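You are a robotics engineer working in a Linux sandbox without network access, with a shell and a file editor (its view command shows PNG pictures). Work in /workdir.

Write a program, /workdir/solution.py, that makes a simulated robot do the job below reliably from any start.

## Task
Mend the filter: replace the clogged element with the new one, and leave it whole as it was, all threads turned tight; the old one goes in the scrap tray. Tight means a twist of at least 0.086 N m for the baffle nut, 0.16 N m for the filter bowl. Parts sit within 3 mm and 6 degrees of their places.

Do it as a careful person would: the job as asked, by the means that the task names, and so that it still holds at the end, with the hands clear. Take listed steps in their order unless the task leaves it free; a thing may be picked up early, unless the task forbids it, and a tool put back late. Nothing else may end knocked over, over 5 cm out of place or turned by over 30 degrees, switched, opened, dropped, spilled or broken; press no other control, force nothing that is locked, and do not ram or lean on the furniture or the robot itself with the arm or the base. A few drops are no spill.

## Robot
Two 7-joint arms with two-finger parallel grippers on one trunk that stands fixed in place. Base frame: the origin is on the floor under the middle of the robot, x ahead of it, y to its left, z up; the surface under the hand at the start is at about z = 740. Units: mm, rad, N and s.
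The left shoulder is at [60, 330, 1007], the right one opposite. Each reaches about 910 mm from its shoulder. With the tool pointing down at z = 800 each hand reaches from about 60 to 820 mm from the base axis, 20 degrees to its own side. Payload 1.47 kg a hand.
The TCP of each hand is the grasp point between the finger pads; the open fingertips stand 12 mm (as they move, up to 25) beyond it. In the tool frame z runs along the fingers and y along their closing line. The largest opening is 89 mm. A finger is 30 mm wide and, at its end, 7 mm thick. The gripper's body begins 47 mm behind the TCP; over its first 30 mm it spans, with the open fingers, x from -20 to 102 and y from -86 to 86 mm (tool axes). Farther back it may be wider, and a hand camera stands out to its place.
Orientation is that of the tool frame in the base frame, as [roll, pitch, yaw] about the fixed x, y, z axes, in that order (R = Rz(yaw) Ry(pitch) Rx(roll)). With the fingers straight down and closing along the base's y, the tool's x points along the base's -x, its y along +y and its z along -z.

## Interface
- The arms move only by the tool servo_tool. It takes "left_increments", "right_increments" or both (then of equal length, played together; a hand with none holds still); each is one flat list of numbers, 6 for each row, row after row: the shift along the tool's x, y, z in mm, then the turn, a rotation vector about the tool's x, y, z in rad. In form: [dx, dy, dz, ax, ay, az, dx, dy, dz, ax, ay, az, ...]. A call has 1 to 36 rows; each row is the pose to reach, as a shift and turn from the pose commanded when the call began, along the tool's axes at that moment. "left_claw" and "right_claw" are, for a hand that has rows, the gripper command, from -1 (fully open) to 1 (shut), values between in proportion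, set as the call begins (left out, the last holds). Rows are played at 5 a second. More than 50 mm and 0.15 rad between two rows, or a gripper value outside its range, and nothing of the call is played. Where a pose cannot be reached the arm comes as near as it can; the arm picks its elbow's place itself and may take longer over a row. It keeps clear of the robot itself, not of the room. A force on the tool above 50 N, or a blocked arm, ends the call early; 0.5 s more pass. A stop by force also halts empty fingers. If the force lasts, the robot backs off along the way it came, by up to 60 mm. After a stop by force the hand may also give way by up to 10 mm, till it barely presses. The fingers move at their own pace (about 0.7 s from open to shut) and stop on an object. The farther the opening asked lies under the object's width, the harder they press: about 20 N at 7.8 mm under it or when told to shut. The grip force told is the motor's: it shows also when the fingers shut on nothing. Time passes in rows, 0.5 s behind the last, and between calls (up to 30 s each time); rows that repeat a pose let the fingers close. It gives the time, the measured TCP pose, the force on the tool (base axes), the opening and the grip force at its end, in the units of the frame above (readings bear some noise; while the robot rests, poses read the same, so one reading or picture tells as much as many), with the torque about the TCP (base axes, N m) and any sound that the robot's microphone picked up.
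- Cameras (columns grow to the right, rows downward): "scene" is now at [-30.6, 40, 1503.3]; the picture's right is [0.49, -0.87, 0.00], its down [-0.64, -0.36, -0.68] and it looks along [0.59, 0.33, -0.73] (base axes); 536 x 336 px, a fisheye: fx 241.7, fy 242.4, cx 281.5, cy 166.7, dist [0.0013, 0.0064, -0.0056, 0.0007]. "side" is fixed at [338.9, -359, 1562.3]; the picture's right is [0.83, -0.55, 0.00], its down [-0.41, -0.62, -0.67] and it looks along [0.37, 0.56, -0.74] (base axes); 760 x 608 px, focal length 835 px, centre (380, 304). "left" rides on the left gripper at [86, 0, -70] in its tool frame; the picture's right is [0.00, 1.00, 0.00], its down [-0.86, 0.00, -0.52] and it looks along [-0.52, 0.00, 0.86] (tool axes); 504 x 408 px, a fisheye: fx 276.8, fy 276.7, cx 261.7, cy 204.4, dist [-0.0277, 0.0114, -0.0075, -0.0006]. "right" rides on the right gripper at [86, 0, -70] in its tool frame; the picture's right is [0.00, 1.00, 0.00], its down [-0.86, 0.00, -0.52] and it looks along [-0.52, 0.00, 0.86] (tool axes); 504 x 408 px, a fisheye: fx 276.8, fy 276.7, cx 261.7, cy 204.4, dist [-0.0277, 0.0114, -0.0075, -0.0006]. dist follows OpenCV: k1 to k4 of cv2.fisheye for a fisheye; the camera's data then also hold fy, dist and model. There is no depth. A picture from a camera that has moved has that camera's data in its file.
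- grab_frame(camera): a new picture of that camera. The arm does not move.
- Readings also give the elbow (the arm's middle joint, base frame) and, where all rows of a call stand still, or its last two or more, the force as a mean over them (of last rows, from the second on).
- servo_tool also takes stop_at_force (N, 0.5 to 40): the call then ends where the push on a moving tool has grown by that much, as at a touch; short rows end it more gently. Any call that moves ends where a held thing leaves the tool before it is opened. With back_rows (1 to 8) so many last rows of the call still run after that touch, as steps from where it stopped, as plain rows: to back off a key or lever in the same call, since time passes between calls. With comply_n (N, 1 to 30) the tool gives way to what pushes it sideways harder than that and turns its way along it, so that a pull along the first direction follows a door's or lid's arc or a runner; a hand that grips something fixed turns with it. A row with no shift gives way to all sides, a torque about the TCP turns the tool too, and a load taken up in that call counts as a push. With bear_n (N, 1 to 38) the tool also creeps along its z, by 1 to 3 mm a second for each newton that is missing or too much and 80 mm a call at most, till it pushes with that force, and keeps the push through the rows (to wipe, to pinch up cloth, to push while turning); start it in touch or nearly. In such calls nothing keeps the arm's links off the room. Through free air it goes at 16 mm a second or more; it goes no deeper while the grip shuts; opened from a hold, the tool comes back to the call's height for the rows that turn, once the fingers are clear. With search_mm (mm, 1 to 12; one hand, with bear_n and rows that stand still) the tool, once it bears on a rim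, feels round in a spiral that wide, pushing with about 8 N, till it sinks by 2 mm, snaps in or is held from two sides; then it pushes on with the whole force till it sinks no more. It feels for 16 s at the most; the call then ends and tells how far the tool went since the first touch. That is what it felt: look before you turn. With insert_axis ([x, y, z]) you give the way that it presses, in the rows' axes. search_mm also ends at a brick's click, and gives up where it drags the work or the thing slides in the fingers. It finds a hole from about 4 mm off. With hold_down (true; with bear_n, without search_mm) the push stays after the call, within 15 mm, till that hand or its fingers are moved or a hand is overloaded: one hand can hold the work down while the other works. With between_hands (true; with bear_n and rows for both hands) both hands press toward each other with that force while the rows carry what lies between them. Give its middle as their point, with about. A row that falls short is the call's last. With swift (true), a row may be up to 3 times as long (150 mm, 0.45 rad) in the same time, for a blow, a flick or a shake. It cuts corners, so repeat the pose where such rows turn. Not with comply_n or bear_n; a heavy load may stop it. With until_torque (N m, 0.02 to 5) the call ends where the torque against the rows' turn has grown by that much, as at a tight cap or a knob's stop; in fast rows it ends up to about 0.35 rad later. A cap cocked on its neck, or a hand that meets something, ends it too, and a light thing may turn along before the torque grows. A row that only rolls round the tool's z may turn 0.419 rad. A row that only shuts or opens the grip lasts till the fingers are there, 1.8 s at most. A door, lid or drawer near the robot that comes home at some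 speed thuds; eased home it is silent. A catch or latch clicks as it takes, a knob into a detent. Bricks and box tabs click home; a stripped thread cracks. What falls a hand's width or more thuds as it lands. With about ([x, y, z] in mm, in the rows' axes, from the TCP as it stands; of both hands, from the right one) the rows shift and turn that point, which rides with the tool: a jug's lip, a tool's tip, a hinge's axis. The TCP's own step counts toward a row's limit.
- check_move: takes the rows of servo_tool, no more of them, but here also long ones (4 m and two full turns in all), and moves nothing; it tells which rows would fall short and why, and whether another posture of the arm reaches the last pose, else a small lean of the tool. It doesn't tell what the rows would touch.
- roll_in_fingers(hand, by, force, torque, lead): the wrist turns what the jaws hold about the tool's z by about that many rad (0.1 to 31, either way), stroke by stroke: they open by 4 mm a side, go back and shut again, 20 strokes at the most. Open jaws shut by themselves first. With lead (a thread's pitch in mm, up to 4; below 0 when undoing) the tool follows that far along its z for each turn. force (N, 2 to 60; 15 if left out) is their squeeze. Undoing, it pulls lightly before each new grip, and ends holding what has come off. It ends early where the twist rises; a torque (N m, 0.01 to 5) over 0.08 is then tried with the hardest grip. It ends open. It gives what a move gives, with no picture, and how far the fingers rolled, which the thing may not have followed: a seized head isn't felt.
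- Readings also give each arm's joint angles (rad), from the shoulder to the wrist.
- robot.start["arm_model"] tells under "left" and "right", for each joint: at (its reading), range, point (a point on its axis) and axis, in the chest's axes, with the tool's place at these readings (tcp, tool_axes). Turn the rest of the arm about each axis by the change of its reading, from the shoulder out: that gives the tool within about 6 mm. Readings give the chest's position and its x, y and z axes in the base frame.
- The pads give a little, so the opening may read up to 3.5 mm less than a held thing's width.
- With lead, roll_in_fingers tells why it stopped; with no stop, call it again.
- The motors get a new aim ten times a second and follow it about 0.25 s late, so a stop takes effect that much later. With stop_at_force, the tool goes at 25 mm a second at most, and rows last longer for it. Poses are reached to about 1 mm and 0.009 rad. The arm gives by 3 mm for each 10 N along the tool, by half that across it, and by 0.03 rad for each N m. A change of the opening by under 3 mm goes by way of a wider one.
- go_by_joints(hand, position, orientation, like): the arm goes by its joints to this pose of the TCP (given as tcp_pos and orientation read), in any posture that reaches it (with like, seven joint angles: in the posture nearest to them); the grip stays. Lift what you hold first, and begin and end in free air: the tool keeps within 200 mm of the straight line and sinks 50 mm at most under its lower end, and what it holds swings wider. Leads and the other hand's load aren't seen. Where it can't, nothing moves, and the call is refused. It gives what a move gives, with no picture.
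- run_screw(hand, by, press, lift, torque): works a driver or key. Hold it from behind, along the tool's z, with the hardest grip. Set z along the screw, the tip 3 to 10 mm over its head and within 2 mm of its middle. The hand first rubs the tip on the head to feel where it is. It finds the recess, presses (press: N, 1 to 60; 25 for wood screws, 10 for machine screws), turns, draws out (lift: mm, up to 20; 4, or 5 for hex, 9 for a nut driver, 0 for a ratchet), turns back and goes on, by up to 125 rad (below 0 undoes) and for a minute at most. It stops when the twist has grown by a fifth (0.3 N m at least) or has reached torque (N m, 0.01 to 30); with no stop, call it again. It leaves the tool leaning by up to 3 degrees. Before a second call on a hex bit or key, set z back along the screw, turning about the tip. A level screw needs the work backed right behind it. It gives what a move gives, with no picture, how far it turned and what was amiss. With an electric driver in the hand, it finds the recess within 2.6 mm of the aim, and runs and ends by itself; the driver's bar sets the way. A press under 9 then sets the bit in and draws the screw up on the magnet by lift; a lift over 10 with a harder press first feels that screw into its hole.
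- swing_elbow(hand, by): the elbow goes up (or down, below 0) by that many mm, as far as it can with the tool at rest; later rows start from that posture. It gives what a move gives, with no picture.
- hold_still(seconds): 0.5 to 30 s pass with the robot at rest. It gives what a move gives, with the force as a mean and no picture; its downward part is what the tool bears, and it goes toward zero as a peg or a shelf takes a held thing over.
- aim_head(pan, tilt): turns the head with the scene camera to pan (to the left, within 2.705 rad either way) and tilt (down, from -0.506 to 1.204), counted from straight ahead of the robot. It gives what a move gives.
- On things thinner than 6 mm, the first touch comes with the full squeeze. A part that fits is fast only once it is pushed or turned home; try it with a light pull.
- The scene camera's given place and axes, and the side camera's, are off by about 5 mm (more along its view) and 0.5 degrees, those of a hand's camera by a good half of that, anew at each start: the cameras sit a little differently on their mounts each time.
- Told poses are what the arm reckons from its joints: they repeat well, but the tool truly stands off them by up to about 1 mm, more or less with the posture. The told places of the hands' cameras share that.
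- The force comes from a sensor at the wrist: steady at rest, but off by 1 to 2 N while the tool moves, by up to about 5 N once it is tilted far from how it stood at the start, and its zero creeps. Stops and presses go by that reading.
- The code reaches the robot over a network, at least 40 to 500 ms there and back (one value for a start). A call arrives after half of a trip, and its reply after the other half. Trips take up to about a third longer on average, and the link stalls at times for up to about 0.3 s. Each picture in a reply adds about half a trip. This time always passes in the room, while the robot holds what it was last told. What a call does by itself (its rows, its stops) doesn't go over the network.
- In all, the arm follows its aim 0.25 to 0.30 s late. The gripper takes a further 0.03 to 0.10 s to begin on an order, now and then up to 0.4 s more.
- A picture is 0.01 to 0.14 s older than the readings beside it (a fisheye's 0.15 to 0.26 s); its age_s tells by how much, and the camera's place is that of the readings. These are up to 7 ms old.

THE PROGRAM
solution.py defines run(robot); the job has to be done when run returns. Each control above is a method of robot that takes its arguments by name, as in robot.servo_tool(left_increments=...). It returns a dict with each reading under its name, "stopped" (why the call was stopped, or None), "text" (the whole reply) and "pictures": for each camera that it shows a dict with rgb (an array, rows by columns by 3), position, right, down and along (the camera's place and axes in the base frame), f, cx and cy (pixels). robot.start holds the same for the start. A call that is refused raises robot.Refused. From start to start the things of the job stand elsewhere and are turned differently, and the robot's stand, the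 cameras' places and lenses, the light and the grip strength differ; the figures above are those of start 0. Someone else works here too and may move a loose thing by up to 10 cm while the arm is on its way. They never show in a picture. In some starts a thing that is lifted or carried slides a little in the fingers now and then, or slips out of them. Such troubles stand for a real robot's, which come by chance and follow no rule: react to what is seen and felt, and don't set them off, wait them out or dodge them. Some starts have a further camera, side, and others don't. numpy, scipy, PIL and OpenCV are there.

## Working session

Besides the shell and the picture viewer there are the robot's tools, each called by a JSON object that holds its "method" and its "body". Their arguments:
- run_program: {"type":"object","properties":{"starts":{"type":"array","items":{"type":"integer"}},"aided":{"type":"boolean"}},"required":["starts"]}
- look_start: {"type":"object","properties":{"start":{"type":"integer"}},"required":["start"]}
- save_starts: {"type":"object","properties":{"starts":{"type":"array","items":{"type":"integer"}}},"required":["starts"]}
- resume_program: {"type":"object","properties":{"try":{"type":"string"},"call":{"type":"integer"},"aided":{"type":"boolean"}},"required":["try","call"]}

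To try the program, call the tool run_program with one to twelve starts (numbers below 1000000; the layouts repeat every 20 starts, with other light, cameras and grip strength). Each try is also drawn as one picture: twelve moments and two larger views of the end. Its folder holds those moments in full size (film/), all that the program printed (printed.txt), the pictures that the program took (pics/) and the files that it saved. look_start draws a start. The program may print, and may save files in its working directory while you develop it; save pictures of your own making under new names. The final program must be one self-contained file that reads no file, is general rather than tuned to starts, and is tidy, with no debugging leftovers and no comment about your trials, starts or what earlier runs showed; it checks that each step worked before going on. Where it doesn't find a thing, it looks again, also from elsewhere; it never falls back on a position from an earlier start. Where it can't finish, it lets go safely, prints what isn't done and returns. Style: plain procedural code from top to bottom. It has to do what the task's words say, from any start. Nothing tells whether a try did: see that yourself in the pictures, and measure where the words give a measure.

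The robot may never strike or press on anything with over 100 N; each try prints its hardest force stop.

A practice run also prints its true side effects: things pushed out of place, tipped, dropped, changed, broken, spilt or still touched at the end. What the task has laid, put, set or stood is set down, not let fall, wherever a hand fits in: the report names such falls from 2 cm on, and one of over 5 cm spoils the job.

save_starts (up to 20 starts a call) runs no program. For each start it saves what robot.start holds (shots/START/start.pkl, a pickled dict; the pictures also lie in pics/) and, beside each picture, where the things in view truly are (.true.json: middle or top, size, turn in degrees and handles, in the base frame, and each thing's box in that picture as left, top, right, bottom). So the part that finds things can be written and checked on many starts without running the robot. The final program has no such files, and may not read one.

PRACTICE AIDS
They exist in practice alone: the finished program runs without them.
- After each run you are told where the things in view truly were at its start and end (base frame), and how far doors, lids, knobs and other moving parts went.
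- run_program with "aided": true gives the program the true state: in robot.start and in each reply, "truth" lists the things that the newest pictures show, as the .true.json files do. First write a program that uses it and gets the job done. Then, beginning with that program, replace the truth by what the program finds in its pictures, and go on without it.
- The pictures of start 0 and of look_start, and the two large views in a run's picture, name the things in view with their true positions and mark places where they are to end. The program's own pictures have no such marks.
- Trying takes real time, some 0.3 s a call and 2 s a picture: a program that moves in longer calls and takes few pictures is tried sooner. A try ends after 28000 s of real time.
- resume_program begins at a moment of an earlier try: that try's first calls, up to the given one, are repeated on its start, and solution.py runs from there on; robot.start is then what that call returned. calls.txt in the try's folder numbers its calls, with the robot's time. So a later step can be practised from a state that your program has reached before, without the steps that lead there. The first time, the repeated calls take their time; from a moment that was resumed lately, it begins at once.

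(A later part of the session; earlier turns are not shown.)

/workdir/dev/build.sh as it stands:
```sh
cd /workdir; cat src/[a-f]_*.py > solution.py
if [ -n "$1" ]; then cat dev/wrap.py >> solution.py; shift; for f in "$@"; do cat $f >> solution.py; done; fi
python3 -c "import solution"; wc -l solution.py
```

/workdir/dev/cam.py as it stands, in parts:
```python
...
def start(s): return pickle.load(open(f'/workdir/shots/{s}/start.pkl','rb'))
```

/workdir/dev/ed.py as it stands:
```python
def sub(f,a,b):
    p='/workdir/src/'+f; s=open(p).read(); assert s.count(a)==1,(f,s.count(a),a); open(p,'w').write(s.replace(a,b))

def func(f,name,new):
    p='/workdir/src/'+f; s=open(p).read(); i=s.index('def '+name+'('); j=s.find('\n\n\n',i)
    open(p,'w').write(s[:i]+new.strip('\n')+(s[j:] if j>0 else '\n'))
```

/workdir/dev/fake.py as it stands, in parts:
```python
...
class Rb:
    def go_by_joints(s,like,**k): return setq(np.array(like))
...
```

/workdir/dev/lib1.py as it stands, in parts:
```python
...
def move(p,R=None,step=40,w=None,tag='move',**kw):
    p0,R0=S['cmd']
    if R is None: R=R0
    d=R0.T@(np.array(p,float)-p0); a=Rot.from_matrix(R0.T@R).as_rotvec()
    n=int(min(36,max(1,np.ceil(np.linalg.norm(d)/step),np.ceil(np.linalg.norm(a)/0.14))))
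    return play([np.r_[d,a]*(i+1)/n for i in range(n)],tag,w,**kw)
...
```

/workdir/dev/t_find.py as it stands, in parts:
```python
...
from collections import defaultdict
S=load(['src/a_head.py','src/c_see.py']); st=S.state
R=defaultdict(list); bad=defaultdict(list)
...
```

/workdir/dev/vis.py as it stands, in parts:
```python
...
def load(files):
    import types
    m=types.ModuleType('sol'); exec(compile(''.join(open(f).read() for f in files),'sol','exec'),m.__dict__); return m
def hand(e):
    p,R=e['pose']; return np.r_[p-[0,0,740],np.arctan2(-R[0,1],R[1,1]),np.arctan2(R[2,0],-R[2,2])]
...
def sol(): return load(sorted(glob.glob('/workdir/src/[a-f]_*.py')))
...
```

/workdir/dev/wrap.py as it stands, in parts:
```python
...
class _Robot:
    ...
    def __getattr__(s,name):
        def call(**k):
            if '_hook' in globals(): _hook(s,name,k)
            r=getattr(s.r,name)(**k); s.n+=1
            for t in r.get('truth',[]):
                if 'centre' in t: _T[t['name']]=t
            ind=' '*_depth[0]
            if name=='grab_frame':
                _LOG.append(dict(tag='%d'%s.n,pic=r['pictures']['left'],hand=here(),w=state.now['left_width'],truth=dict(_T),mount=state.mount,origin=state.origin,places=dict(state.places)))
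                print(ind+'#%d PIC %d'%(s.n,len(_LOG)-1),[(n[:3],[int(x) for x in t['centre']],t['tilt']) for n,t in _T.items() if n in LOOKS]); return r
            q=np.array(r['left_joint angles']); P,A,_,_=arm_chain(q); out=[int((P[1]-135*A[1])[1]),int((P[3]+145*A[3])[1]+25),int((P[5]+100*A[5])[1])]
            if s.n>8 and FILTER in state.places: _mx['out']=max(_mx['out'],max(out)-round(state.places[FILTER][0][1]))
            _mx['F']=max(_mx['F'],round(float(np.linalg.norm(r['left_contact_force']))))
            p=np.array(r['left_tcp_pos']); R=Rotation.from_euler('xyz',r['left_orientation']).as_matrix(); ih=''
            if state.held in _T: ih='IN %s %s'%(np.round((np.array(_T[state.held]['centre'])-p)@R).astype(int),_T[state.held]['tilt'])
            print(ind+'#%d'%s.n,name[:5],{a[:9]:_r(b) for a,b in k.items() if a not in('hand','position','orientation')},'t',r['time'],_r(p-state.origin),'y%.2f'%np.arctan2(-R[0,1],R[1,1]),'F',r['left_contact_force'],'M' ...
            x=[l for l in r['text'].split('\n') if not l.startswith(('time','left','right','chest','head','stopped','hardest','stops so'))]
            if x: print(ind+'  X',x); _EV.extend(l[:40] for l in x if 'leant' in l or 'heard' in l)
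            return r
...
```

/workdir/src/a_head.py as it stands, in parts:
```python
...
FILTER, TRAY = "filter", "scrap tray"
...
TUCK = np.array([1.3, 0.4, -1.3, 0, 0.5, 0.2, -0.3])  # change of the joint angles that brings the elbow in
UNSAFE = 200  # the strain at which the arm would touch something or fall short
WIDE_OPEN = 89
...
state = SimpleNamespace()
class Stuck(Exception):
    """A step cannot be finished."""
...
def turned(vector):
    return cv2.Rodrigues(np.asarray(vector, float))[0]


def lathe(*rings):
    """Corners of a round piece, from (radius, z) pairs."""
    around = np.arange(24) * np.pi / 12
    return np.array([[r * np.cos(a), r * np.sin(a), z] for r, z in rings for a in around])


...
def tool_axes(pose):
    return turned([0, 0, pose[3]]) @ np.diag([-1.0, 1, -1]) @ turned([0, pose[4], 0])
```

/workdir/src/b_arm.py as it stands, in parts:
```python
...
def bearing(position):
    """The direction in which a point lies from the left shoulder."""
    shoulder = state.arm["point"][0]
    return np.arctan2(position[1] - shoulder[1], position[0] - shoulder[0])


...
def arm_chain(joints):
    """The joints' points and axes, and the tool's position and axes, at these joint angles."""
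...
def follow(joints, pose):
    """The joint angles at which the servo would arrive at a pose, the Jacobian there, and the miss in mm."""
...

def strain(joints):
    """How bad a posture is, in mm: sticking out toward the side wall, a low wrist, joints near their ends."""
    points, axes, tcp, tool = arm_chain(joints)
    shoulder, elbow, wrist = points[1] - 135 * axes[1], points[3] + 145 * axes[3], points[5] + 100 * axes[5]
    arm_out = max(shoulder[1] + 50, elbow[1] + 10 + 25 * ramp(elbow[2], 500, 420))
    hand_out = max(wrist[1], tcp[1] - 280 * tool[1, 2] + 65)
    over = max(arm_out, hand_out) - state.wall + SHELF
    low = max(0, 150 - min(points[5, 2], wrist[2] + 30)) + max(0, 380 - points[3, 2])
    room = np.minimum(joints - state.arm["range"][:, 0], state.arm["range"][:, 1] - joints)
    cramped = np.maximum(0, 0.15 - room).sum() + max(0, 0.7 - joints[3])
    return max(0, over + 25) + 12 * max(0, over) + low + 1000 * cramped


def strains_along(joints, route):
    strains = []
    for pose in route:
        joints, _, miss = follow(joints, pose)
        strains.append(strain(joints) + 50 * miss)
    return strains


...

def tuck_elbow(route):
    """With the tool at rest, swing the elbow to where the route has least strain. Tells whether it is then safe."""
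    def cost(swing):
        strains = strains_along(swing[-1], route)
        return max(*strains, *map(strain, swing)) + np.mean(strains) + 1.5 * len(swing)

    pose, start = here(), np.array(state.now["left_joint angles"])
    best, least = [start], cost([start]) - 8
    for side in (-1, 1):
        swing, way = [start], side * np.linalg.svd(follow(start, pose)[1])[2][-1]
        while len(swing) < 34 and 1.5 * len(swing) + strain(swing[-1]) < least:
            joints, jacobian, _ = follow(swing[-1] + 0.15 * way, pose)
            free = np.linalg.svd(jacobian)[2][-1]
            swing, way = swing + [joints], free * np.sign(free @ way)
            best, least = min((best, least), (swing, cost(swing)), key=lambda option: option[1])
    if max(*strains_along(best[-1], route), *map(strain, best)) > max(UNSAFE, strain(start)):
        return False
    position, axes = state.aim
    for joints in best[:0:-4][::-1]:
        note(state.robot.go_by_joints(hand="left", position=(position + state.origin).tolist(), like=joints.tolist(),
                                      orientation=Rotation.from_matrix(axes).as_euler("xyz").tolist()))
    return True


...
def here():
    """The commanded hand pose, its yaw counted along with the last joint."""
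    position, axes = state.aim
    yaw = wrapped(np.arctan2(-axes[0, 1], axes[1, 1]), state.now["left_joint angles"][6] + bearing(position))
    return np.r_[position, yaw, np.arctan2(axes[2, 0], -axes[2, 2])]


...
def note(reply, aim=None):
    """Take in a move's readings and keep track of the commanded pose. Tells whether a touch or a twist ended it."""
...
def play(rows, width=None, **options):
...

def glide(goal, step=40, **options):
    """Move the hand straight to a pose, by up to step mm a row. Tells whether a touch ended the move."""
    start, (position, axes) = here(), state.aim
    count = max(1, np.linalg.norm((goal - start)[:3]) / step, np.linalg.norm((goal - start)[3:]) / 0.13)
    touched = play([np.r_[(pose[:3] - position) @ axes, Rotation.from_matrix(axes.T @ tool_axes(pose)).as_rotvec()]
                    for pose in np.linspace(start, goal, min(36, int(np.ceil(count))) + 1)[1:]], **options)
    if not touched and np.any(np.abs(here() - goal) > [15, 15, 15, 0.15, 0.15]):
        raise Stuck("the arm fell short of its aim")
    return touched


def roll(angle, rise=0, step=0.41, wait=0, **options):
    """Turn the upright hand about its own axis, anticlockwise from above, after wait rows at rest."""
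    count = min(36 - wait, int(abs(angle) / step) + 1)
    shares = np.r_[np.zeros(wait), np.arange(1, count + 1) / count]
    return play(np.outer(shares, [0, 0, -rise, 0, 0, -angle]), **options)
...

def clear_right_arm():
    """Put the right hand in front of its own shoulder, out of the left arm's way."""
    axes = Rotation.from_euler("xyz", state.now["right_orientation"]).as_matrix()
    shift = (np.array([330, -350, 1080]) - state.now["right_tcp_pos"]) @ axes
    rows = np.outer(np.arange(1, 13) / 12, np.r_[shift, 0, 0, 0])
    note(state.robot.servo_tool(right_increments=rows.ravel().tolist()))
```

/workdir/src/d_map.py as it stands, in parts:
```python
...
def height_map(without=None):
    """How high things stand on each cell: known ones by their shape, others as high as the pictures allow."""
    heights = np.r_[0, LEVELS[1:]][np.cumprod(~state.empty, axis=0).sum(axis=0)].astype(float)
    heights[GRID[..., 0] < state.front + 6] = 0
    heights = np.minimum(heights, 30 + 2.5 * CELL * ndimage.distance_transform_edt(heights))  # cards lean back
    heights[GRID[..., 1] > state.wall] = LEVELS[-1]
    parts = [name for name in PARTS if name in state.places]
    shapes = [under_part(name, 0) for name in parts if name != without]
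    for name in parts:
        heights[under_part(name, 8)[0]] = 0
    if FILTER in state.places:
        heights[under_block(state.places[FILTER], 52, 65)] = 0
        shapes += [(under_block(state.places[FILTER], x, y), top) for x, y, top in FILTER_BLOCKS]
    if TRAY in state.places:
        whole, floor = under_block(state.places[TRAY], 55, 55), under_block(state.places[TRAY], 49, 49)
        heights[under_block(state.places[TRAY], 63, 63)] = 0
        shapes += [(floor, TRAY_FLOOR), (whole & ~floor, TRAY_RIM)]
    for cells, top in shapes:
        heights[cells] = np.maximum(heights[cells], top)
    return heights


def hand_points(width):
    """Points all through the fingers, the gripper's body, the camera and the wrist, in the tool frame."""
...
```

```bash
cd /workdir; cat > dev/t_post.py <<'E'
import pickle,glob,json,numpy as np,sys
np.set_printoptions(linewidth=200,suppress=True,precision=2)
for i,s in enumerate(sorted(int(p.split('/')[-1]) for p in glob.glob('shots/*'))):
    d=pickle.load(open(f'shots/{s}/start.pkl','rb'))
    if i==0:
        for k,v in d['arm_model']['left'].items(): print(k,np.array(v).tolist())
    t=json.load(open(f'shots/{s}/pics/000_scene.true.json'))
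    t=t if isinstance(t,list) else t.get('things',t)
    f=[x['centre'] for x in t if x['name']=='filter bowl' and 'centre' in x]
    print(s,[int(x) for x in f[0][:2]] if f else None,np.array(d['left_tcp_pos']).astype(int),np.array(d['left_joint angles']),'R',np.array(d['right_tcp_pos']).astype(int),np.round(d['right_joint angles'],1)[:3])
E
python3 dev/t_post.py; cat dev/vis.py
```

```text
at [0.71367, -0.4016, -0.31625, 2.04413, -0.12409, 1.48318, -2.70962]
range [[-3.05433, 3.05433], [-2.02458, 2.05949], [-3.05433, 3.05433], [-0.05236, 3.15905], [-3.05433, 3.05433], [-1.65806, 3.10669], [-3.05433, 3.05433]]
point [[60.0, 330.0, 0.0], [60.0, 330.0, 0.0], [-26.6, 405.0, 269.7], [18.8, 387.2, 289.2], [338.8, 250.1, 335.4], [338.8, 250.1, 335.4], [407.8, 218.5, 238.3]]
axis [[0.0, 0.0, -1.0], [0.6546, 0.756, 0.0], [0.2955, -0.2558, -0.9205], [0.4057, 0.9059, -0.1215], [-0.9045, 0.4171, 0.0889], [0.4189, 0.908, 0.0018], [0.0005, -0.0023, 1.0]]
slides [False, False, False, False, False, False, False]
tcp [407.7, 218.8, 88.5]
tool_axes [[-1.0, 0.0003, 0.0005], [0.0003, 1.0, 0.0023], [-0.0005, 0.0023, -1.0]]
0 [548, 40] [ 407  218 1095] [ 0.71 -0.4  -0.32  2.04 -0.12  1.48 -2.71] R [ 386  -65 1058] [ 0.7 -0.2 -0. ]
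1 [548, -10] [ 351  174 1141] [ 0.17 -0.48  0.22  1.98  0.1   1.63 -2.76] R [ 380  -93 1145] [ 0.8 -0.2 -0.1]
2 [548, -10] [ 342  191 1135] [ 0.21 -0.53  0.17  2.04  0.09  1.63 -2.78] R [ 377 -104 1085] [ 0.9 -0.3 -0.3]
3 [548, -10] [ 404  225 1071] [ 0.19 -0.41  0.09  2.14  0.04  1.41 -2.88] R [ 356 -161 1124] [ 1.1 -0.5 -0.4]
4 [548, -10] [ 418  197 1153] [ 0.29 -0.28  0.05  1.8   0.01  1.63 -2.8 ] R [ 368 -133 1107] [ 1.  -0.4 -0.4]
5 [548, -10] [ 357  160 1103] [ 0.29 -0.46  0.17  2.08  0.07  1.51 -2.7 ] R [ 371 -122 1137] [ 1.  -0.3 -0.3]
6 [498, 40] [ 338  197 1116] [ 0.82 -0.58 -0.25  2.12 -0.14  1.59 -2.54] R [ 457  -72 1139] [0.5 0.  0.1]
7 [498, -10] [ 413  207 1144] [ 0.76 -0.34 -0.33  1.85 -0.11  1.61 -2.7 ] R [ 378  -99 1093] [ 0.8 -0.3 -0.1]
8 [498, 40] [ 377  268 1094] [ 0.53 -0.54 -0.24  2.16 -0.12  1.51 -2.81] R [ 381  -89 1077] [ 0.8 -0.3 -0.1]
9 [498, -10] [ 412  209 1110] [ 0.62 -0.36 -0.23  1.98 -0.08  1.51 -2.73] R [ 361 -150 1087] [ 1.  -0.5 -0.4]
10 [498, 90] [ 392  245 1091] [ 1.19 -0.63 -0.66  2.1  -0.37  1.56 -2.51] R [ 460  -48 1107] [0.4 0.1 0.2]
11 [648, 90] [ 333  206 1133] [ 1.16 -0.67 -0.45  2.07 -0.28  1.69 -2.38] R [ 385  -71 1156] [ 0.6 -0.2  0.1]
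12 [648, 90] [ 367  281 1086] [ 0.69 -0.62 -0.37  2.21 -0.21  1.52 -2.75] R [ 462  -23 1057] [0.4 0.1 0.2]
13 [448, 40] [ 482  453 1084] [-1.53 -0.32  1.06  1.84  0.28  1.46  2.62] R [ 461  -37 1117] [0.4 0.1 0.2]
14 [598, -10] [ 425  182 1083] [ 0.41 -0.28 -0.02  2.   -0.01  1.43 -2.75] R [ 433 -161 1069] [ 1.3 -0.3 -0.7]
15 [448, 90] [ 446  480 1078] [-0.91 -0.25  0.47  1.95  0.11  1.41  2.67] R [ 462  -11 1126] [0.5 0.2 0.2]
16 [448, 90] [ 373  273 1109] [ 0.73 -0.58 -0.38  2.12 -0.2   1.58 -2.73] R [ 387  -59 1053] [ 0.6 -0.2  0. ]
17 [648, 90] [ 337  199 1141] [ 1.17 -0.64 -0.46  2.02 -0.27  1.7  -2.38] R [ 384  -74 1080] [ 0.7 -0.2 -0.1]
18 [548, -10] [ 357  159 1095] [ 0.29 -0.46  0.17  2.11  0.08  1.49 -2.7 ] R [ 381  -91 1148] [ 0.8 -0.2 -0.2]
19 [548, 40] [ 397  236 1071] [ 0.58 -0.45 -0.24  2.16 -0.1   1.42 -2.77] R [ 449 -110 1049] [ 0.6 -0.1 -0.1]
42 [548, -10] [ 491  289 1137] [ 0.52 -0.13 -0.39  1.69 -0.05  1.58 -3.  ] R [ 362 -149 1121] [ 1.  -0.4 -0.3]
57 [648, 90] [ 357  294 1152] [-0.94 -0.76  0.59  1.98  0.41  1.81  2.76] R [ 388  -53 1083] [ 0.6 -0.2  0. ]
60 [548, 40] [ 391  246 1116] [ 0.58 -0.46 -0.25  2.04 -0.11  1.55 -2.78] R [ 385  -65 1119] [ 0.6 -0.2  0. ]
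61 [548, -10] [ 348  177 1126] [ 0.29 -0.49  0.14  2.04  0.07  1.59 -2.73] R [ 359 -155 1152] [ 1.1 -0.5 -0.4]
62 [548, -10] [ 364  145 1081] [ 0.34 -0.42  0.16  2.12  0.07  1.44 -2.66] R [ 416 -201 1075] [ 1.4 -0.5 -0.8]
63 [548, -10] [ 471  262 1120] [ 0.27 -0.19 -0.1   1.8  -0.02  1.53 -2.96] R [ 377 -103 1092] [ 0.8 -0.3 -0.2]
64 [548, -10] [ 432  165 1051] [ 0.46 -0.24 -0.04  2.06 -0.01  1.33 -2.72] R [ 416 -203 1066] [ 1.4 -0.6 -0.8]
65 [548, -10] [ 425  183 1083] [ 0.28 -0.29  0.08  2.    0.02  1.43 -2.78] R [ 430 -170 1059] [ 1.5 -0.4 -0.9]
66 [498, 40] [ 338  196 1121] [ 0.8  -0.57 -0.23  2.1  -0.13  1.6  -2.55] R [ 368 -131 1125] [ 1.  -0.4 -0.3]
67 [498, -10] [ 415  204 1102] [ 0.59 -0.34 -0.2   1.99 -0.07  1.49 -2.74] R [ 375 -108 1134] [ 1.  -0.3 -0.3]
68 [498, 40] [ 328  212 1150] [ 0.83 -0.6  -0.26  2.03 -0.15  1.7  -2.55] R [ 371 -123 1097] [ 1.  -0.4 -0.3]
69 [498, -10] [ 464  264 1117] [-1.31 -0.63  1.02  1.81  0.53  1.68  2.82] R [ 365 -140 1109] [ 1.  -0.4 -0.4]
70 [498, 90] [ 351  301 1113] [ 1.11 -0.82 -0.59  2.13 -0.42  1.72 -2.52] R [ 390  -36 1059] [ 0.6 -0.1  0.1]
71 [648, 90] [ 387  252 1048] [ 0.9  -0.57 -0.51  2.25 -0.27  1.41 -2.63] R [ 385  -72 1056] [ 0.7 -0.2 -0.1]
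72 [648, 90] [ 397  356 1053] [-0.71 -0.56  0.48  2.24  0.25  1.41  2.81] R [ 415 -514 1154] [-1.5 -0.3  0.8]
73 [448, 40] [ 365  283 1091] [ 0.78 -0.65 -0.43  2.19 -0.26  1.55 -2.7 ] R [ 384  -75 1114] [ 0.7 -0.2 -0. ]
74 [598, -10] [ 365  141 1129] [ 0.49 -0.38  0.05  1.95  0.02  1.57 -2.61] R [ 359 -157 1098] [ 1.1 -0.5 -0.4]
75 [448, 90] [ 342  410 1142] [-1.13 -0.72  0.5   2.04  0.33  1.74  2.46] R [ 460  -44 1128] [0.4 0.1 0.2]
76 [448, 90] [ 356  294 1124] [ 0.99 -0.73 -0.53  2.09 -0.34  1.7  -2.61] R [ 388  -45 1131] [ 0.6 -0.1  0.1]
77 [648, 90] [ 459  333 1052] [-0.99 -0.42  0.81  2.06  0.3   1.39  2.86] R [ 377 -106 1112] [ 0.8 -0.3 -0.2]
import sys,glob,pickle,time,importlib.util
import numpy as np, cv2
from PIL import Image
np.set_printoptions(precision=2,suppress=True,linewidth=200)
def load(files):
    import types
    m=types.ModuleType('sol'); exec(compile(''.join(open(f).read() for f in files),'sol','exec'),m.__dict__); return m
def hand(e):
    p,R=e['pose']; return np.r_[p-[0,0,740],np.arctan2(-R[0,1],R[1,1]),np.arctan2(R[2,0],-R[2,2])]
def draw(S,view,items,sc=2,crop=None,text=''):
    im=cv2.resize((255*(view.camera['rgb']/255.)**.8).astype('u1'),None,fx=sc,fy=sc,interpolation=cv2.INTER_CUBIC); c=None
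    for name,(m,a) in items:
        for col,cs in S.LOOKS[name]:
            P,n=S.outline(view,m+cs@a.T); px=(S.to_pixels(view.camera,S.in_camera(view,P))+.5)*sc-.5
            if c is None: c=px.mean(0)
            for p in px: cv2.circle(im,tuple(np.round(p*16).astype(int).tolist()),16,(0,255,0),-1,cv2.LINE_AA,4)
    cs,_=cv2.findContours(cv2.resize(view.visible,None,fx=sc,fy=sc).astype('u1'),cv2.RETR_LIST,cv2.CHAIN_APPROX_NONE); cv2.drawContours(im,cs,-1,(255,0,255),1)
    if crop: im=cv2.getRectSubPix(im,(crop,crop),tuple(map(float,c)))
    cv2.putText(im,text,(3,14),0,.45,(255,255,0),1)
    return im
def sheet(ims,cols,out='/workdir/v/a.png',sc=1):
    ims=ims+[ims[0]*0]*(-len(ims)%cols)
    im=np.vstack([np.hstack(ims[i:i+cols]) for i in range(0,len(ims),cols)])
    if sc!=1: im=cv2.resize(im,None,fx=sc,fy=sc,interpolation=cv2.INTER_AREA)
    Image.fromarray(im).save(out); print(im.shape)
def sol(): return load(sorted(glob.glob('/workdir/src/[a-f]_*.py')))
def session(S,run):
    L=pickle.load(open(f'/workdir/runs/{run}/log.pkl','rb')); vars(S.state).update(pickle.load(open(f'/workdir/runs/{run}/state.pkl','rb')))
    st=S.state; st.empty=np.zeros((len(S.LEVELS)-1,*S.GRID.shape[:2]),st.empty.dtype); st.places={S.FILTER:st.places[S.FILTER]}
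    return L,lambda i:S.make_view(L[i]['pic'],L[i]['hand'],L[i]['w'])
def heat(a,hi):
    return cv2.resize(cv2.applyColorMap(np.clip(a*255./hi,0,255).astype('u1'),cv2.COLORMAP_TURBO)[::-1,::-1,::-1],None,fx=1.8,fy=1.8,interpolation=cv2.INTER_NEAREST)
```

```bash
cd /workdir
cat > dev/t_ready.py <<'E'
import sys; sys.path.insert(0,'dev')
from vis import *
import json
S=sol(); st=S.state
def outs(q):
    P,A,t,T=S.arm_chain(q); hand=(t+S.hand_points(89)[::7]@T.T)
    return np.array([(P[1]-135*A[1])[1]+50,(P[3]+145*A[3])[1]+25,(P[5]+100*A[5])[1],hand[:,1].max(),-hand[:,2].min(),np.arccos(-T[2,2])*57])
first=True
for s in sorted(int(p.split('/')[-1]) for p in glob.glob('shots/*')):
    d=pickle.load(open(f'shots/{s}/start.pkl','rb'))
    st.arm={k:np.array(v) for k,v in d['arm_model']['left'].items()}; st.chest=np.array(d['chest position']); st.origin=np.array([0,0,740.]); st.wall=535
    if first:
        first=False
        for xy in((470,60),(480,20),(500,0)):
          xy=np.array(xy,float); h=S.bearing(xy); p=np.r_[xy,330,h+.9,0]
          for tuck in(0,.5,1,1.3):
            q=S.follow(np.array([-h,.2,0,2,0,.9,p[3]-np.pi-h])+tuck*S.TUCK,p)[0]; print(xy,tuck,q,round(S.strain(q)),outs(q).round())
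        READY=np.array(eval(sys.argv[1])); print(S.arm_chain(READY)[2],outs(READY),S.strain(READY))
    q0=np.array(d['left_joint angles']); mid=np.r_[READY[:6],q0[6]]
    o=np.array([outs(q) for q in np.vstack([np.linspace(q0,mid,20),np.linspace(mid,READY,10)])])
    t=json.load(open(f'shots/{s}/pics/000_scene.true.json')); t=t if isinstance(t,list) else t['things']
    fy=[x['centre'][1] for x in t if x['name']=='filter bowl' and 'centre' in x][0]
    print(s,int(fy+545),o[0].round().astype(int),'+',(o.max(0)-o[0]).round().astype(int))
E
python3 dev/t_ready.py "[1.75,0.45,-1.15,1.8,0.42,1.4,-2.4]"
```

```text
[470.  60.] 0 [ 0.58  0.04 -0.    1.7   0.    1.4  -2.24] 16 [ 267.  441.  185.  149. -318.   nan]
[470.  60.] 0.5 [ 1.35  0.06 -0.79  1.7   0.04  1.4  -2.27] 9 [ 350.  434.  185.  149. -318.   nan]
[470.  60.] 1 [ 1.92  0.34 -1.56  1.69  0.34  1.46 -2.5 ] 16 [ 426.  372.  179.  149. -318.   nan]
[470.  60.] 1.3 [ 1.9   0.51 -1.66  1.67  0.5   1.52 -2.62] 14 [ 424.  331.  174.  149. -318.   nan]
[480.  20.] 0 [ 0.64  0.15 -0.    1.56  0.    1.43 -2.24] 0 [ 271.  415.  146.  109. -318.   nan]
[480.  20.] 0.5 [ 1.31  0.2  -0.77  1.56  0.14  1.44 -2.34] 0 [ 345.  394.  145.  109. -318.   nan]
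[480.  20.] 1 [ 1.71  0.43 -1.36  1.55  0.43  1.51 -2.54] 0 [ 398.  339.  140.  109. -318.   nan]
[480.  20.] 1.3 [ 1.74  0.55 -1.48  1.53  0.54  1.56 -2.62] 0 [ 403.  312.  136.  109. -318.   nan]
[500.   0.] 0 [ 0.64  0.26 -0.    1.42  0.    1.46 -2.24] 0 [ 272.  396.  126.   89. -318.   nan]
[500.   0.] 0.5 [ 1.24  0.33 -0.75  1.42  0.22  1.48 -2.39] 0 [ 336.  366.  124.   89. -318.   nan]
[500.   0.] 1 [ 1.54  0.53 -1.26  1.4   0.5   1.56 -2.56] 0 [ 376.  314.  119.   89. -318.   nan]
[500.   0.] 1.3 [ 1.57  0.61 -1.37  1.39  0.59  1.6  -2.61] 0 [ 381.  296.  117.   89. -318.   nan]
[395.01 -10.97 199.74] [ 404.06  308.71   82.81   71.09 -178.7    12.4 ] 0.0
0 585 [ 278  543  341  305 -343    0] + [126   0   0   0 164  16]
1 535 [ 247  494  295  261 -390    0] + [157  12   3   0 211  21]
2 535 [                 248                  503                  312                  278                 -384 -9223372036854775808] + [                 156                   12                    2                    0                  205 -9223372036854775808]
3 535 [                 247                  503                  342                  312                 -319 -9223372036854775808] + [                 157                    6                    0                    0                  141 -9223372036854775808]
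4 535 [ 251  498  316  284 -401    0] + [153   1   0   0 222  17]
5 535 [                 251                  501                  283                  247                 -352 -9223372036854775808] + [                 153                    5                    0                    0                  174 -9223372036854775808]
6 585 [ 288  568  323  284 -364    0] + [116   0   0   0 186  19]
7 535 [                 282                  532                  330                  294                 -393 -9223372036854775808] + [                 122                    0                    0                    0                  214 -9223372036854775808]
8 585 [ 263  556  387  355 -342    0] + [141   0   0   0 164  18]
9 535 [ 270  529  332  296 -358    0] + [134   0   0   0 180  17]
10 635 [ 330  605  371  332 -340    0] + [ 74   0   0   0 161  15]
11 635 [ 326  594  330  293 -381    0] + [ 78   0   0   0 202  18]
12 635 [                 276                  584                  403                  369                 -335 -9223372036854775808] + [                 128                    0                    0                    0                  156 -9223372036854775808]
13 585 [ 375  409  503  541 -332    0] + [ 29  92   0   0 166  22]
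14 535 [ 256  502  303  269 -330    0] + [148   0   0   0 152  17]
15 635 [                 297                  449                  535                  567                 -326 -9223372036854775808] + [                 107                   55                    0                    0                  159 -9223372036854775808]
16 635 [ 279  580  396  360 -357    0] + [125   0   0   0 179  18]
17 635 [                 327                  587                  325                  286                 -389 -9223372036854775808] + [                  77                    0                    0                    0                  210 -9223372036854775808]
18 535 [ 251  501  283  246 -344    0] + [153   5   0   0 166  20]
19 585 [ 267  545  357  323 -319    0] + [137   0   0   0 140  17]
42 535 [ 263  511  399  376 -386    0] + [141   0   0   0 207  14]
57 635 [ 300  319  359  381 -400    0] + [104 193  72  26 224  29]
60 585 [ 267  547  367  333 -364    0] + [137   0   0   0 186  18]
61 535 [ 251  507  299  264 -375    0] + [153   6   0   0 196  21]
62 535 [ 253  499  268  231 -330    0] + [151   3   0   0 154  20]
63 535 [ 250  504  375  349 -369    0] + [154   0   0   0 190  16]
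64 535 [ 259  498  288  253 -298    0] + [145   0   0   0 123  16]
65 535 [ 250  496  304  270 -331    0] + [154   1   0   0 154  18]
66 585 [                 285                  564                  321                  283                 -370 -9223372036854775808] + [                 119                    0                    0                    0                  191 -9223372036854775808]
67 535 [ 267  525  327  292 -350    0] + [136   0   0   0 172  17]
68 585 [ 289  572  337  299 -398    0] + [115   0   0   0 220  19]
69 535 [ 345  313  334  351 -365    0] + [ 59 184  57  16 189  28]
70 635 [ 320  636  426  387 -361    0] + [ 84   0   0   0 183  18]
71 635 [ 296  590  376  339 -296    0] + [108   0   0   0 118  16]
72 635 [                 277                  396                  427                  444                 -301 -9223372036854775808] + [                 127                  110                    7                    0                  134 -9223372036854775808]
73 585 [ 284  596  406  370 -339    0] + [120   0   0   0 161  18]
74 535 [ 261  505  266  228 -377    0] + [143   0   0   0 198  19]
75 635 [ 322  304  440  497 -390    0] + [ 82 210  55   0 214  27]
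76 635 [                 306                  618                  419                  381                 -372 -9223372036854775808] + [                  98                    0                    0                    0                  194 -9223372036854775808]
77 635 [                 306                  397                  407                  420                 -300 -9223372036854775808] + [                  98                   98                    3                    0                  135 -9223372036854775808]/workdir/dev/t_ready.py:7: RuntimeWarning: invalid value encountered in arccos
  return np.array([(P[1]-135*A[1])[1]+50,(P[3]+145*A[3])[1]+25,(P[5]+100*A[5])[1],hand[:,1].max(),-hand[:,2].min(),np.arccos(-T[2,2])*57])
/workdir/dev/t_ready.py:23: RuntimeWarning: invalid value encountered in cast
  print(s,int(fy+545),o[0].round().astype(int),'+',(o.max(0)-o[0]).round().astype(int))
```

```bash
cd /workdir; python3 - <<'E'
import sys; sys.path.insert(0,'dev')
from ed import *
sub('a_head.py','''UNSAFE = 200''','''READY = np.array([1.7, 0.43, -1.36, 1.55, 0.43, 1.51, -2.54])  # joint angles: hand high over the bench, elbow in
UNSAFE = 200''')
sub('a_head.py','''def lathe(''','''def turn_between(axes, other):
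    """The rotation vector that takes one set of axes to the other, in the first one's terms."""
    return Rotation.from_matrix(axes.T @ other).as_rotvec()


def lathe(''')
sub('b_arm.py','''def strain(joints):''','''def joint_room(joints):
    return np.minimum(joints - state.arm["range"][:, 0], state.arm["range"][:, 1] - joints)


def strain(joints):''')
sub('b_arm.py','''    room = np.minimum(joints - state.arm["range"][:, 0], state.arm["range"][:, 1] - joints)
    cramped = np.maximum(0, 0.15 - room).sum()''','''    cramped = np.maximum(0, 0.15 - joint_room(joints)).sum()''')
func('b_arm.py','tuck_elbow','''
def take_posture(joints):
    """Go by the joints to a posture close to the present one."""
    position, axes = arm_chain(joints)[2:]
    note(state.robot.go_by_joints(hand="left", position=(position + state.origin).tolist(), like=joints.tolist(),
                                  orientation=Rotation.from_matrix(axes).as_euler("xyz").tolist()))
    if np.abs(state.now["left_joint angles"] - joints).max() > 0.4:
        raise Stuck("the arm did not take the posture asked for")


def get_ready():
    """Unfold the arm away from the side wall, and only then turn the hand."""
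    start = np.array(state.now["left_joint angles"])
    unfolded = np.r_[READY[:6], np.clip(start[6], -2.5, 2.5)]
    for first, last in ((start, unfolded), (unfolded, READY)):
        for joints in np.linspace(first, last, 2 + int(np.abs(last - first).max() / 0.5))[1:]:
            take_posture(joints)


def tuck_elbow(route):
    """With the tool at rest, swing the elbow to where the route has least strain. Tells whether it is then safe."""
    def cost(swing):
        strains = strains_along(swing[-1], route)
        return max(*strains, *map(strain, swing)) + np.mean(strains) + 1.5 * len(swing)

    pose, start = here(), np.array(state.now["left_joint angles"])
    best, least = [start], cost([start]) - 8
    for side in (-1, 1):
        swing, way = [start], side * np.linalg.svd(follow(start, pose)[1])[2][-1]
        while len(swing) < 34 and 1.5 * len(swing) + strain(swing[-1]) < least:
            joints, jacobian, miss = follow(swing[-1] + 0.15 * way, pose)
            if miss or joint_room(joints).min() < 0.1 or np.abs(joints - swing[-1]).max() > 0.2:
                break
            free = np.linalg.svd(jacobian)[2][-1]
            swing, way = swing + [joints], free * np.sign(free @ way)
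            best, least = min((best, least), (swing, cost(swing)), key=lambda option: option[1])
    if max(*strains_along(best[-1], route), *map(strain, best)) > max(UNSAFE, strain(start)):
        return False
    for joints in best[:0:-4][::-1]:
        take_posture(joints)
    return True
''')
func('b_arm.py','glide','''
def glide(goal, step=40, **options):
    """Move the hand straight to a pose, by up to step mm a row. Tells whether a touch ended the move."""
    start, (position, axes) = here(), state.aim
    change, skew = goal - start, turn_between(tool_axes(start), axes)
    count = max(1, np.linalg.norm(change[:3]) / step, (np.linalg.norm(change[3:]) + np.linalg.norm(skew)) / 0.13)
    rows = []
    for share in np.linspace(0, 1, min(36, int(np.ceil(count))) + 1)[1:]:
        tool = tool_axes(start + share * change) @ turned((1 - share) * skew)
        rows.append(np.r_[share * change[:3] @ axes, turn_between(axes, tool)])
    touched = play(rows, **options)
    if not touched and np.any(np.abs(here() - goal) > [15, 15, 15, 0.15, 0.15]):
        raise Stuck("the arm fell short of its aim")
    return touched
''')
sub('b_arm.py','start, (position, axes) = here(), state.aim\n    change','start, axes = here(), state.aim[1]\n    change')
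sub('f_job.py','''    clear_right_arm()
''','''    clear_right_arm()
    get_ready()
''')
s=open('dev/wrap.py').read()
s=s.replace("            _mx['F']=max(","            if 'like' in k: _mx['dq']=max(_mx.get('dq',0),round(float(np.abs(q-k['like']).max()),2))\n            _mx['F']=max(")
s=s.replace("if s.n>8 and FILTER","if FILTER")
open('dev/wrap.py','w').write(s)
E
sed -i 's/np.arccos(-T\[2,2\])/np.arccos(min(1,-T[2,2]))/' dev/t_ready.py; python3 dev/t_ready.py "[1.7, 0.43, -1.36, 1.55, 0.43, 1.51, -2.54]" | tail -41; sh dev/build.sh dev
```

```text
[480.98  24.01 328.63] [ 397.39  341.2   144.72  113.21 -316.31    0.65] 0.0
0 585 [ 278  543  341  305 -343    0] + [119   0   0   0  63  12]
1 535 [ 247  494  295  261 -390    0] + [150  16  18   0 107  18]
2 535 [ 248  503  312  278 -384    0] + [150  16  15   0 102  19]
3 535 [ 247  503  342  312 -319    0] + [150  10   4   0  59  16]
4 535 [ 251  498  316  284 -401    0] + [147   2   2   0 113  13]
5 535 [ 251  501  283  247 -352    0] + [147   9  11   0  79  18]
6 585 [ 288  568  323  284 -364    0] + [110   0   0   0  77  16]
7 535 [ 282  532  330  294 -393    0] + [115   0   0   0  95  11]
8 585 [ 263  556  387  355 -342    0] + [134   0   0   0  66  15]
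9 535 [ 270  529  332  296 -358    0] + [127   0   0   0  75  12]
10 635 [ 330  605  371  332 -340    0] + [68  0  0  0 43 11]
11 635 [ 326  594  330  293 -381    0] + [71  0  0  0 81 14]
12 635 [ 276  584  403  369 -335    0] + [122   0   0   0  56  15]
13 585 [ 375  409  503  541 -332    0] + [23 96  0  0 68 20]
14 535 [ 256  502  303  269 -330    0] + [141   0   1   0  63  13]
15 635 [ 297  449  535  567 -326    0] + [101  57   0   0  71  16]
16 635 [ 279  580  396  360 -357    0] + [118   0   0   0  70  14]
17 635 [ 327  587  325  286 -389    0] + [70  0  0  0 87 14]
18 535 [ 251  501  283  246 -344    0] + [147   9  11   0  73  18]
19 585 [ 267  545  357  323 -319    0] + [131   0   0   0  52  14]
42 535 [ 263  511  399  376 -386    0] + [134   0   0   0  85   8]
57 635 [ 300  319  359  381 -400    0] + [ 97 199 103  61 112  28]
60 585 [ 267  547  367  333 -364    0] + [130   0   0   0  80  14]
61 535 [ 251  507  299  264 -375    0] + [147   9  11   0  95  18]
62 535 [ 253  499  268  231 -330    0] + [145   6   9   0  64  17]
63 535 [ 250  504  375  349 -369    0] + [147   0   0   0  86  11]
64 535 [ 259  498  288  253 -298    0] + [139   0   0   0  43  12]
65 535 [ 250  496  304  270 -331    0] + [147   3   2   0  66  14]
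66 585 [ 285  564  321  283 -370    0] + [112   0   0   0  82  16]
67 535 [ 267  525  327  292 -350    0] + [130   0   0   0  71  12]
68 585 [ 289  572  337  299 -398    0] + [109   0   0   0 101  16]
69 535 [ 345  313  334  351 -365    0] + [ 53 191  90  56  77  28]
70 635 [ 320  636  426  387 -361    0] + [77  0  0  0 57 15]
71 635 [ 296  590  376  339 -296    0] + [101   0   0   0  29  13]
72 635 [ 277  396  427  444 -301    0] + [120 116  23   0  44  22]
73 585 [ 284  596  406  370 -339    0] + [113   0   0   0  56  15]
74 535 [ 261  505  266  228 -377    0] + [137   1   4   0  94  15]
75 635 [ 322  304  440  497 -390    0] + [ 75 214  79  20 105  26]
76 635 [ 306  618  419  381 -372    0] + [92  0  0  0 70 14]
77 635 [ 306  397  407  420 -300    0] + [ 92 104  19   0  43  22]
1246 solution.py
```

```bash
cd /workdir; python3 - <<'E'
import sys; sys.path.insert(0,'dev')
from ed import *
func('b_arm.py','get_ready','''
def get_ready():
    """Stand the upper arm upright while the forearm swings away from the side wall, then take the ready posture."""
    start = np.array(state.now["left_joint angles"])
    upright = np.array([start[0], 0, 0.7 - start[0], 1.75, 0, 1.4, np.clip(start[6], -2.5, 2.5)])
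    for first, last in ((start, upright), (upright, READY)):
        for joints in np.linspace(first, last, 2 + int(np.abs(last - first).max() / 0.5))[1:]:
            take_posture(joints)
''')
s=open('dev/t_ready.py').read()
s=s.replace("mid=np.r_[READY[:6],q0[6]]","mid=np.array([q0[0],0,.7-q0[0],1.75,0,1.4,np.clip(q0[6],-2.5,2.5)])").replace("print(s,int(fy+545),o[0].round().astype(int),'+',(o.max(0)-o[0]).round().astype(int))","print(s,int(fy+545),int(o[0,1]),(o.max(0)-o[0]).round().astype(int)[1:].tolist(),end=' | ')")
open('dev/t_ready.py','w').write(s)
E
python3 dev/t_ready.py "S.READY" | tail -1; sh dev/build.sh dev
```

```text
0 585 543 [0, 0, 0, 76, 8] | 1 535 493 [0, 0, 0, 137, 11] | 2 535 503 [0, 0, 0, 130, 11] | 3 535 502 [0, 0, 0, 66, 11] | 4 535 497 [0, 0, 0, 146, 11] | 5 535 500 [0, 0, 0, 96, 11] | 6 585 568 [0, 0, 0, 94, 8] | 7 535 532 [0, 0, 0, 124, 8] | 8 585 555 [0, 0, 0, 81, 9] | 9 535 529 [0, 0, 0, 95, 9] | 10 635 605 [0, 0, 0, 56, 6] | 11 635 594 [0, 0, 0, 98, 6] | 12 635 584 [0, 0, 0, 68, 9] | 13 585 409 [56, 0, 0, 115, 20] | 14 535 502 [0, 0, 0, 72, 10] | 15 635 449 [14, 0, 0, 103, 17] | 16 635 580 [0, 0, 0, 90, 8] | 17 635 587 [0, 0, 0, 106, 6] | 18 535 501 [0, 0, 0, 88, 11] | 19 585 544 [0, 0, 0, 56, 9] | 42 535 510 [0, 0, 0, 124, 9] | 57 635 319 [133, 0, 0, 178, 17] | 60 585 547 [0, 0, 0, 101, 9] | 61 535 507 [0, 0, 0, 119, 11] | 62 535 498 [0, 0, 0, 73, 10] | 63 535 503 [0, 0, 0, 114, 11] | 64 535 497 [0, 0, 0, 39, 10] | 65 535 495 [0, 0, 0, 76, 11] | 66 585 564 [0, 0, 0, 100, 8] | 67 535 524 [0, 0, 0, 87, 9] | 68 585 572 [0, 0, 0, 128, 8] | 69 535 313 [146, 0, 0, 147, 19] | 70 635 636 [0, 0, 0, 80, 6] | 71 635 590 [0, 0, 0, 23, 7] | 72 635 395 [51, 0, 0, 75, 16] | 73 585 595 [0, 0, 0, 70, 8] | 74 535 505 [0, 0, 0, 117, 10] | 75 635 303 [152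, 0, 0, 170, 18] | 76 635 618 [0, 0, 0, 96, 7] | 77 635 396 [56, 0, 0, 79, 17] | 1246 solution.py
```

```bash
cd /workdir; timeout 500 python3 dev/fake.py 5 runs/022_start41 runs/022_start55 runs/022_start54 runs/022_start48
```

```text
022_start41 [548.  -9.] leans 3 maxstrain 29 0 []
022_start55 [448.  91.] leans 8 maxstrain 52 1 [('new', [325.2, 418.7, 42.0, 3.4, -0.4], 602)]
022_start54 [598.  -9.] leans 6 maxstrain 70 1 [('new', [824, 92], 'hand')]
022_start48 [498.  39.] leans 3 maxstrain 19 0 []
```

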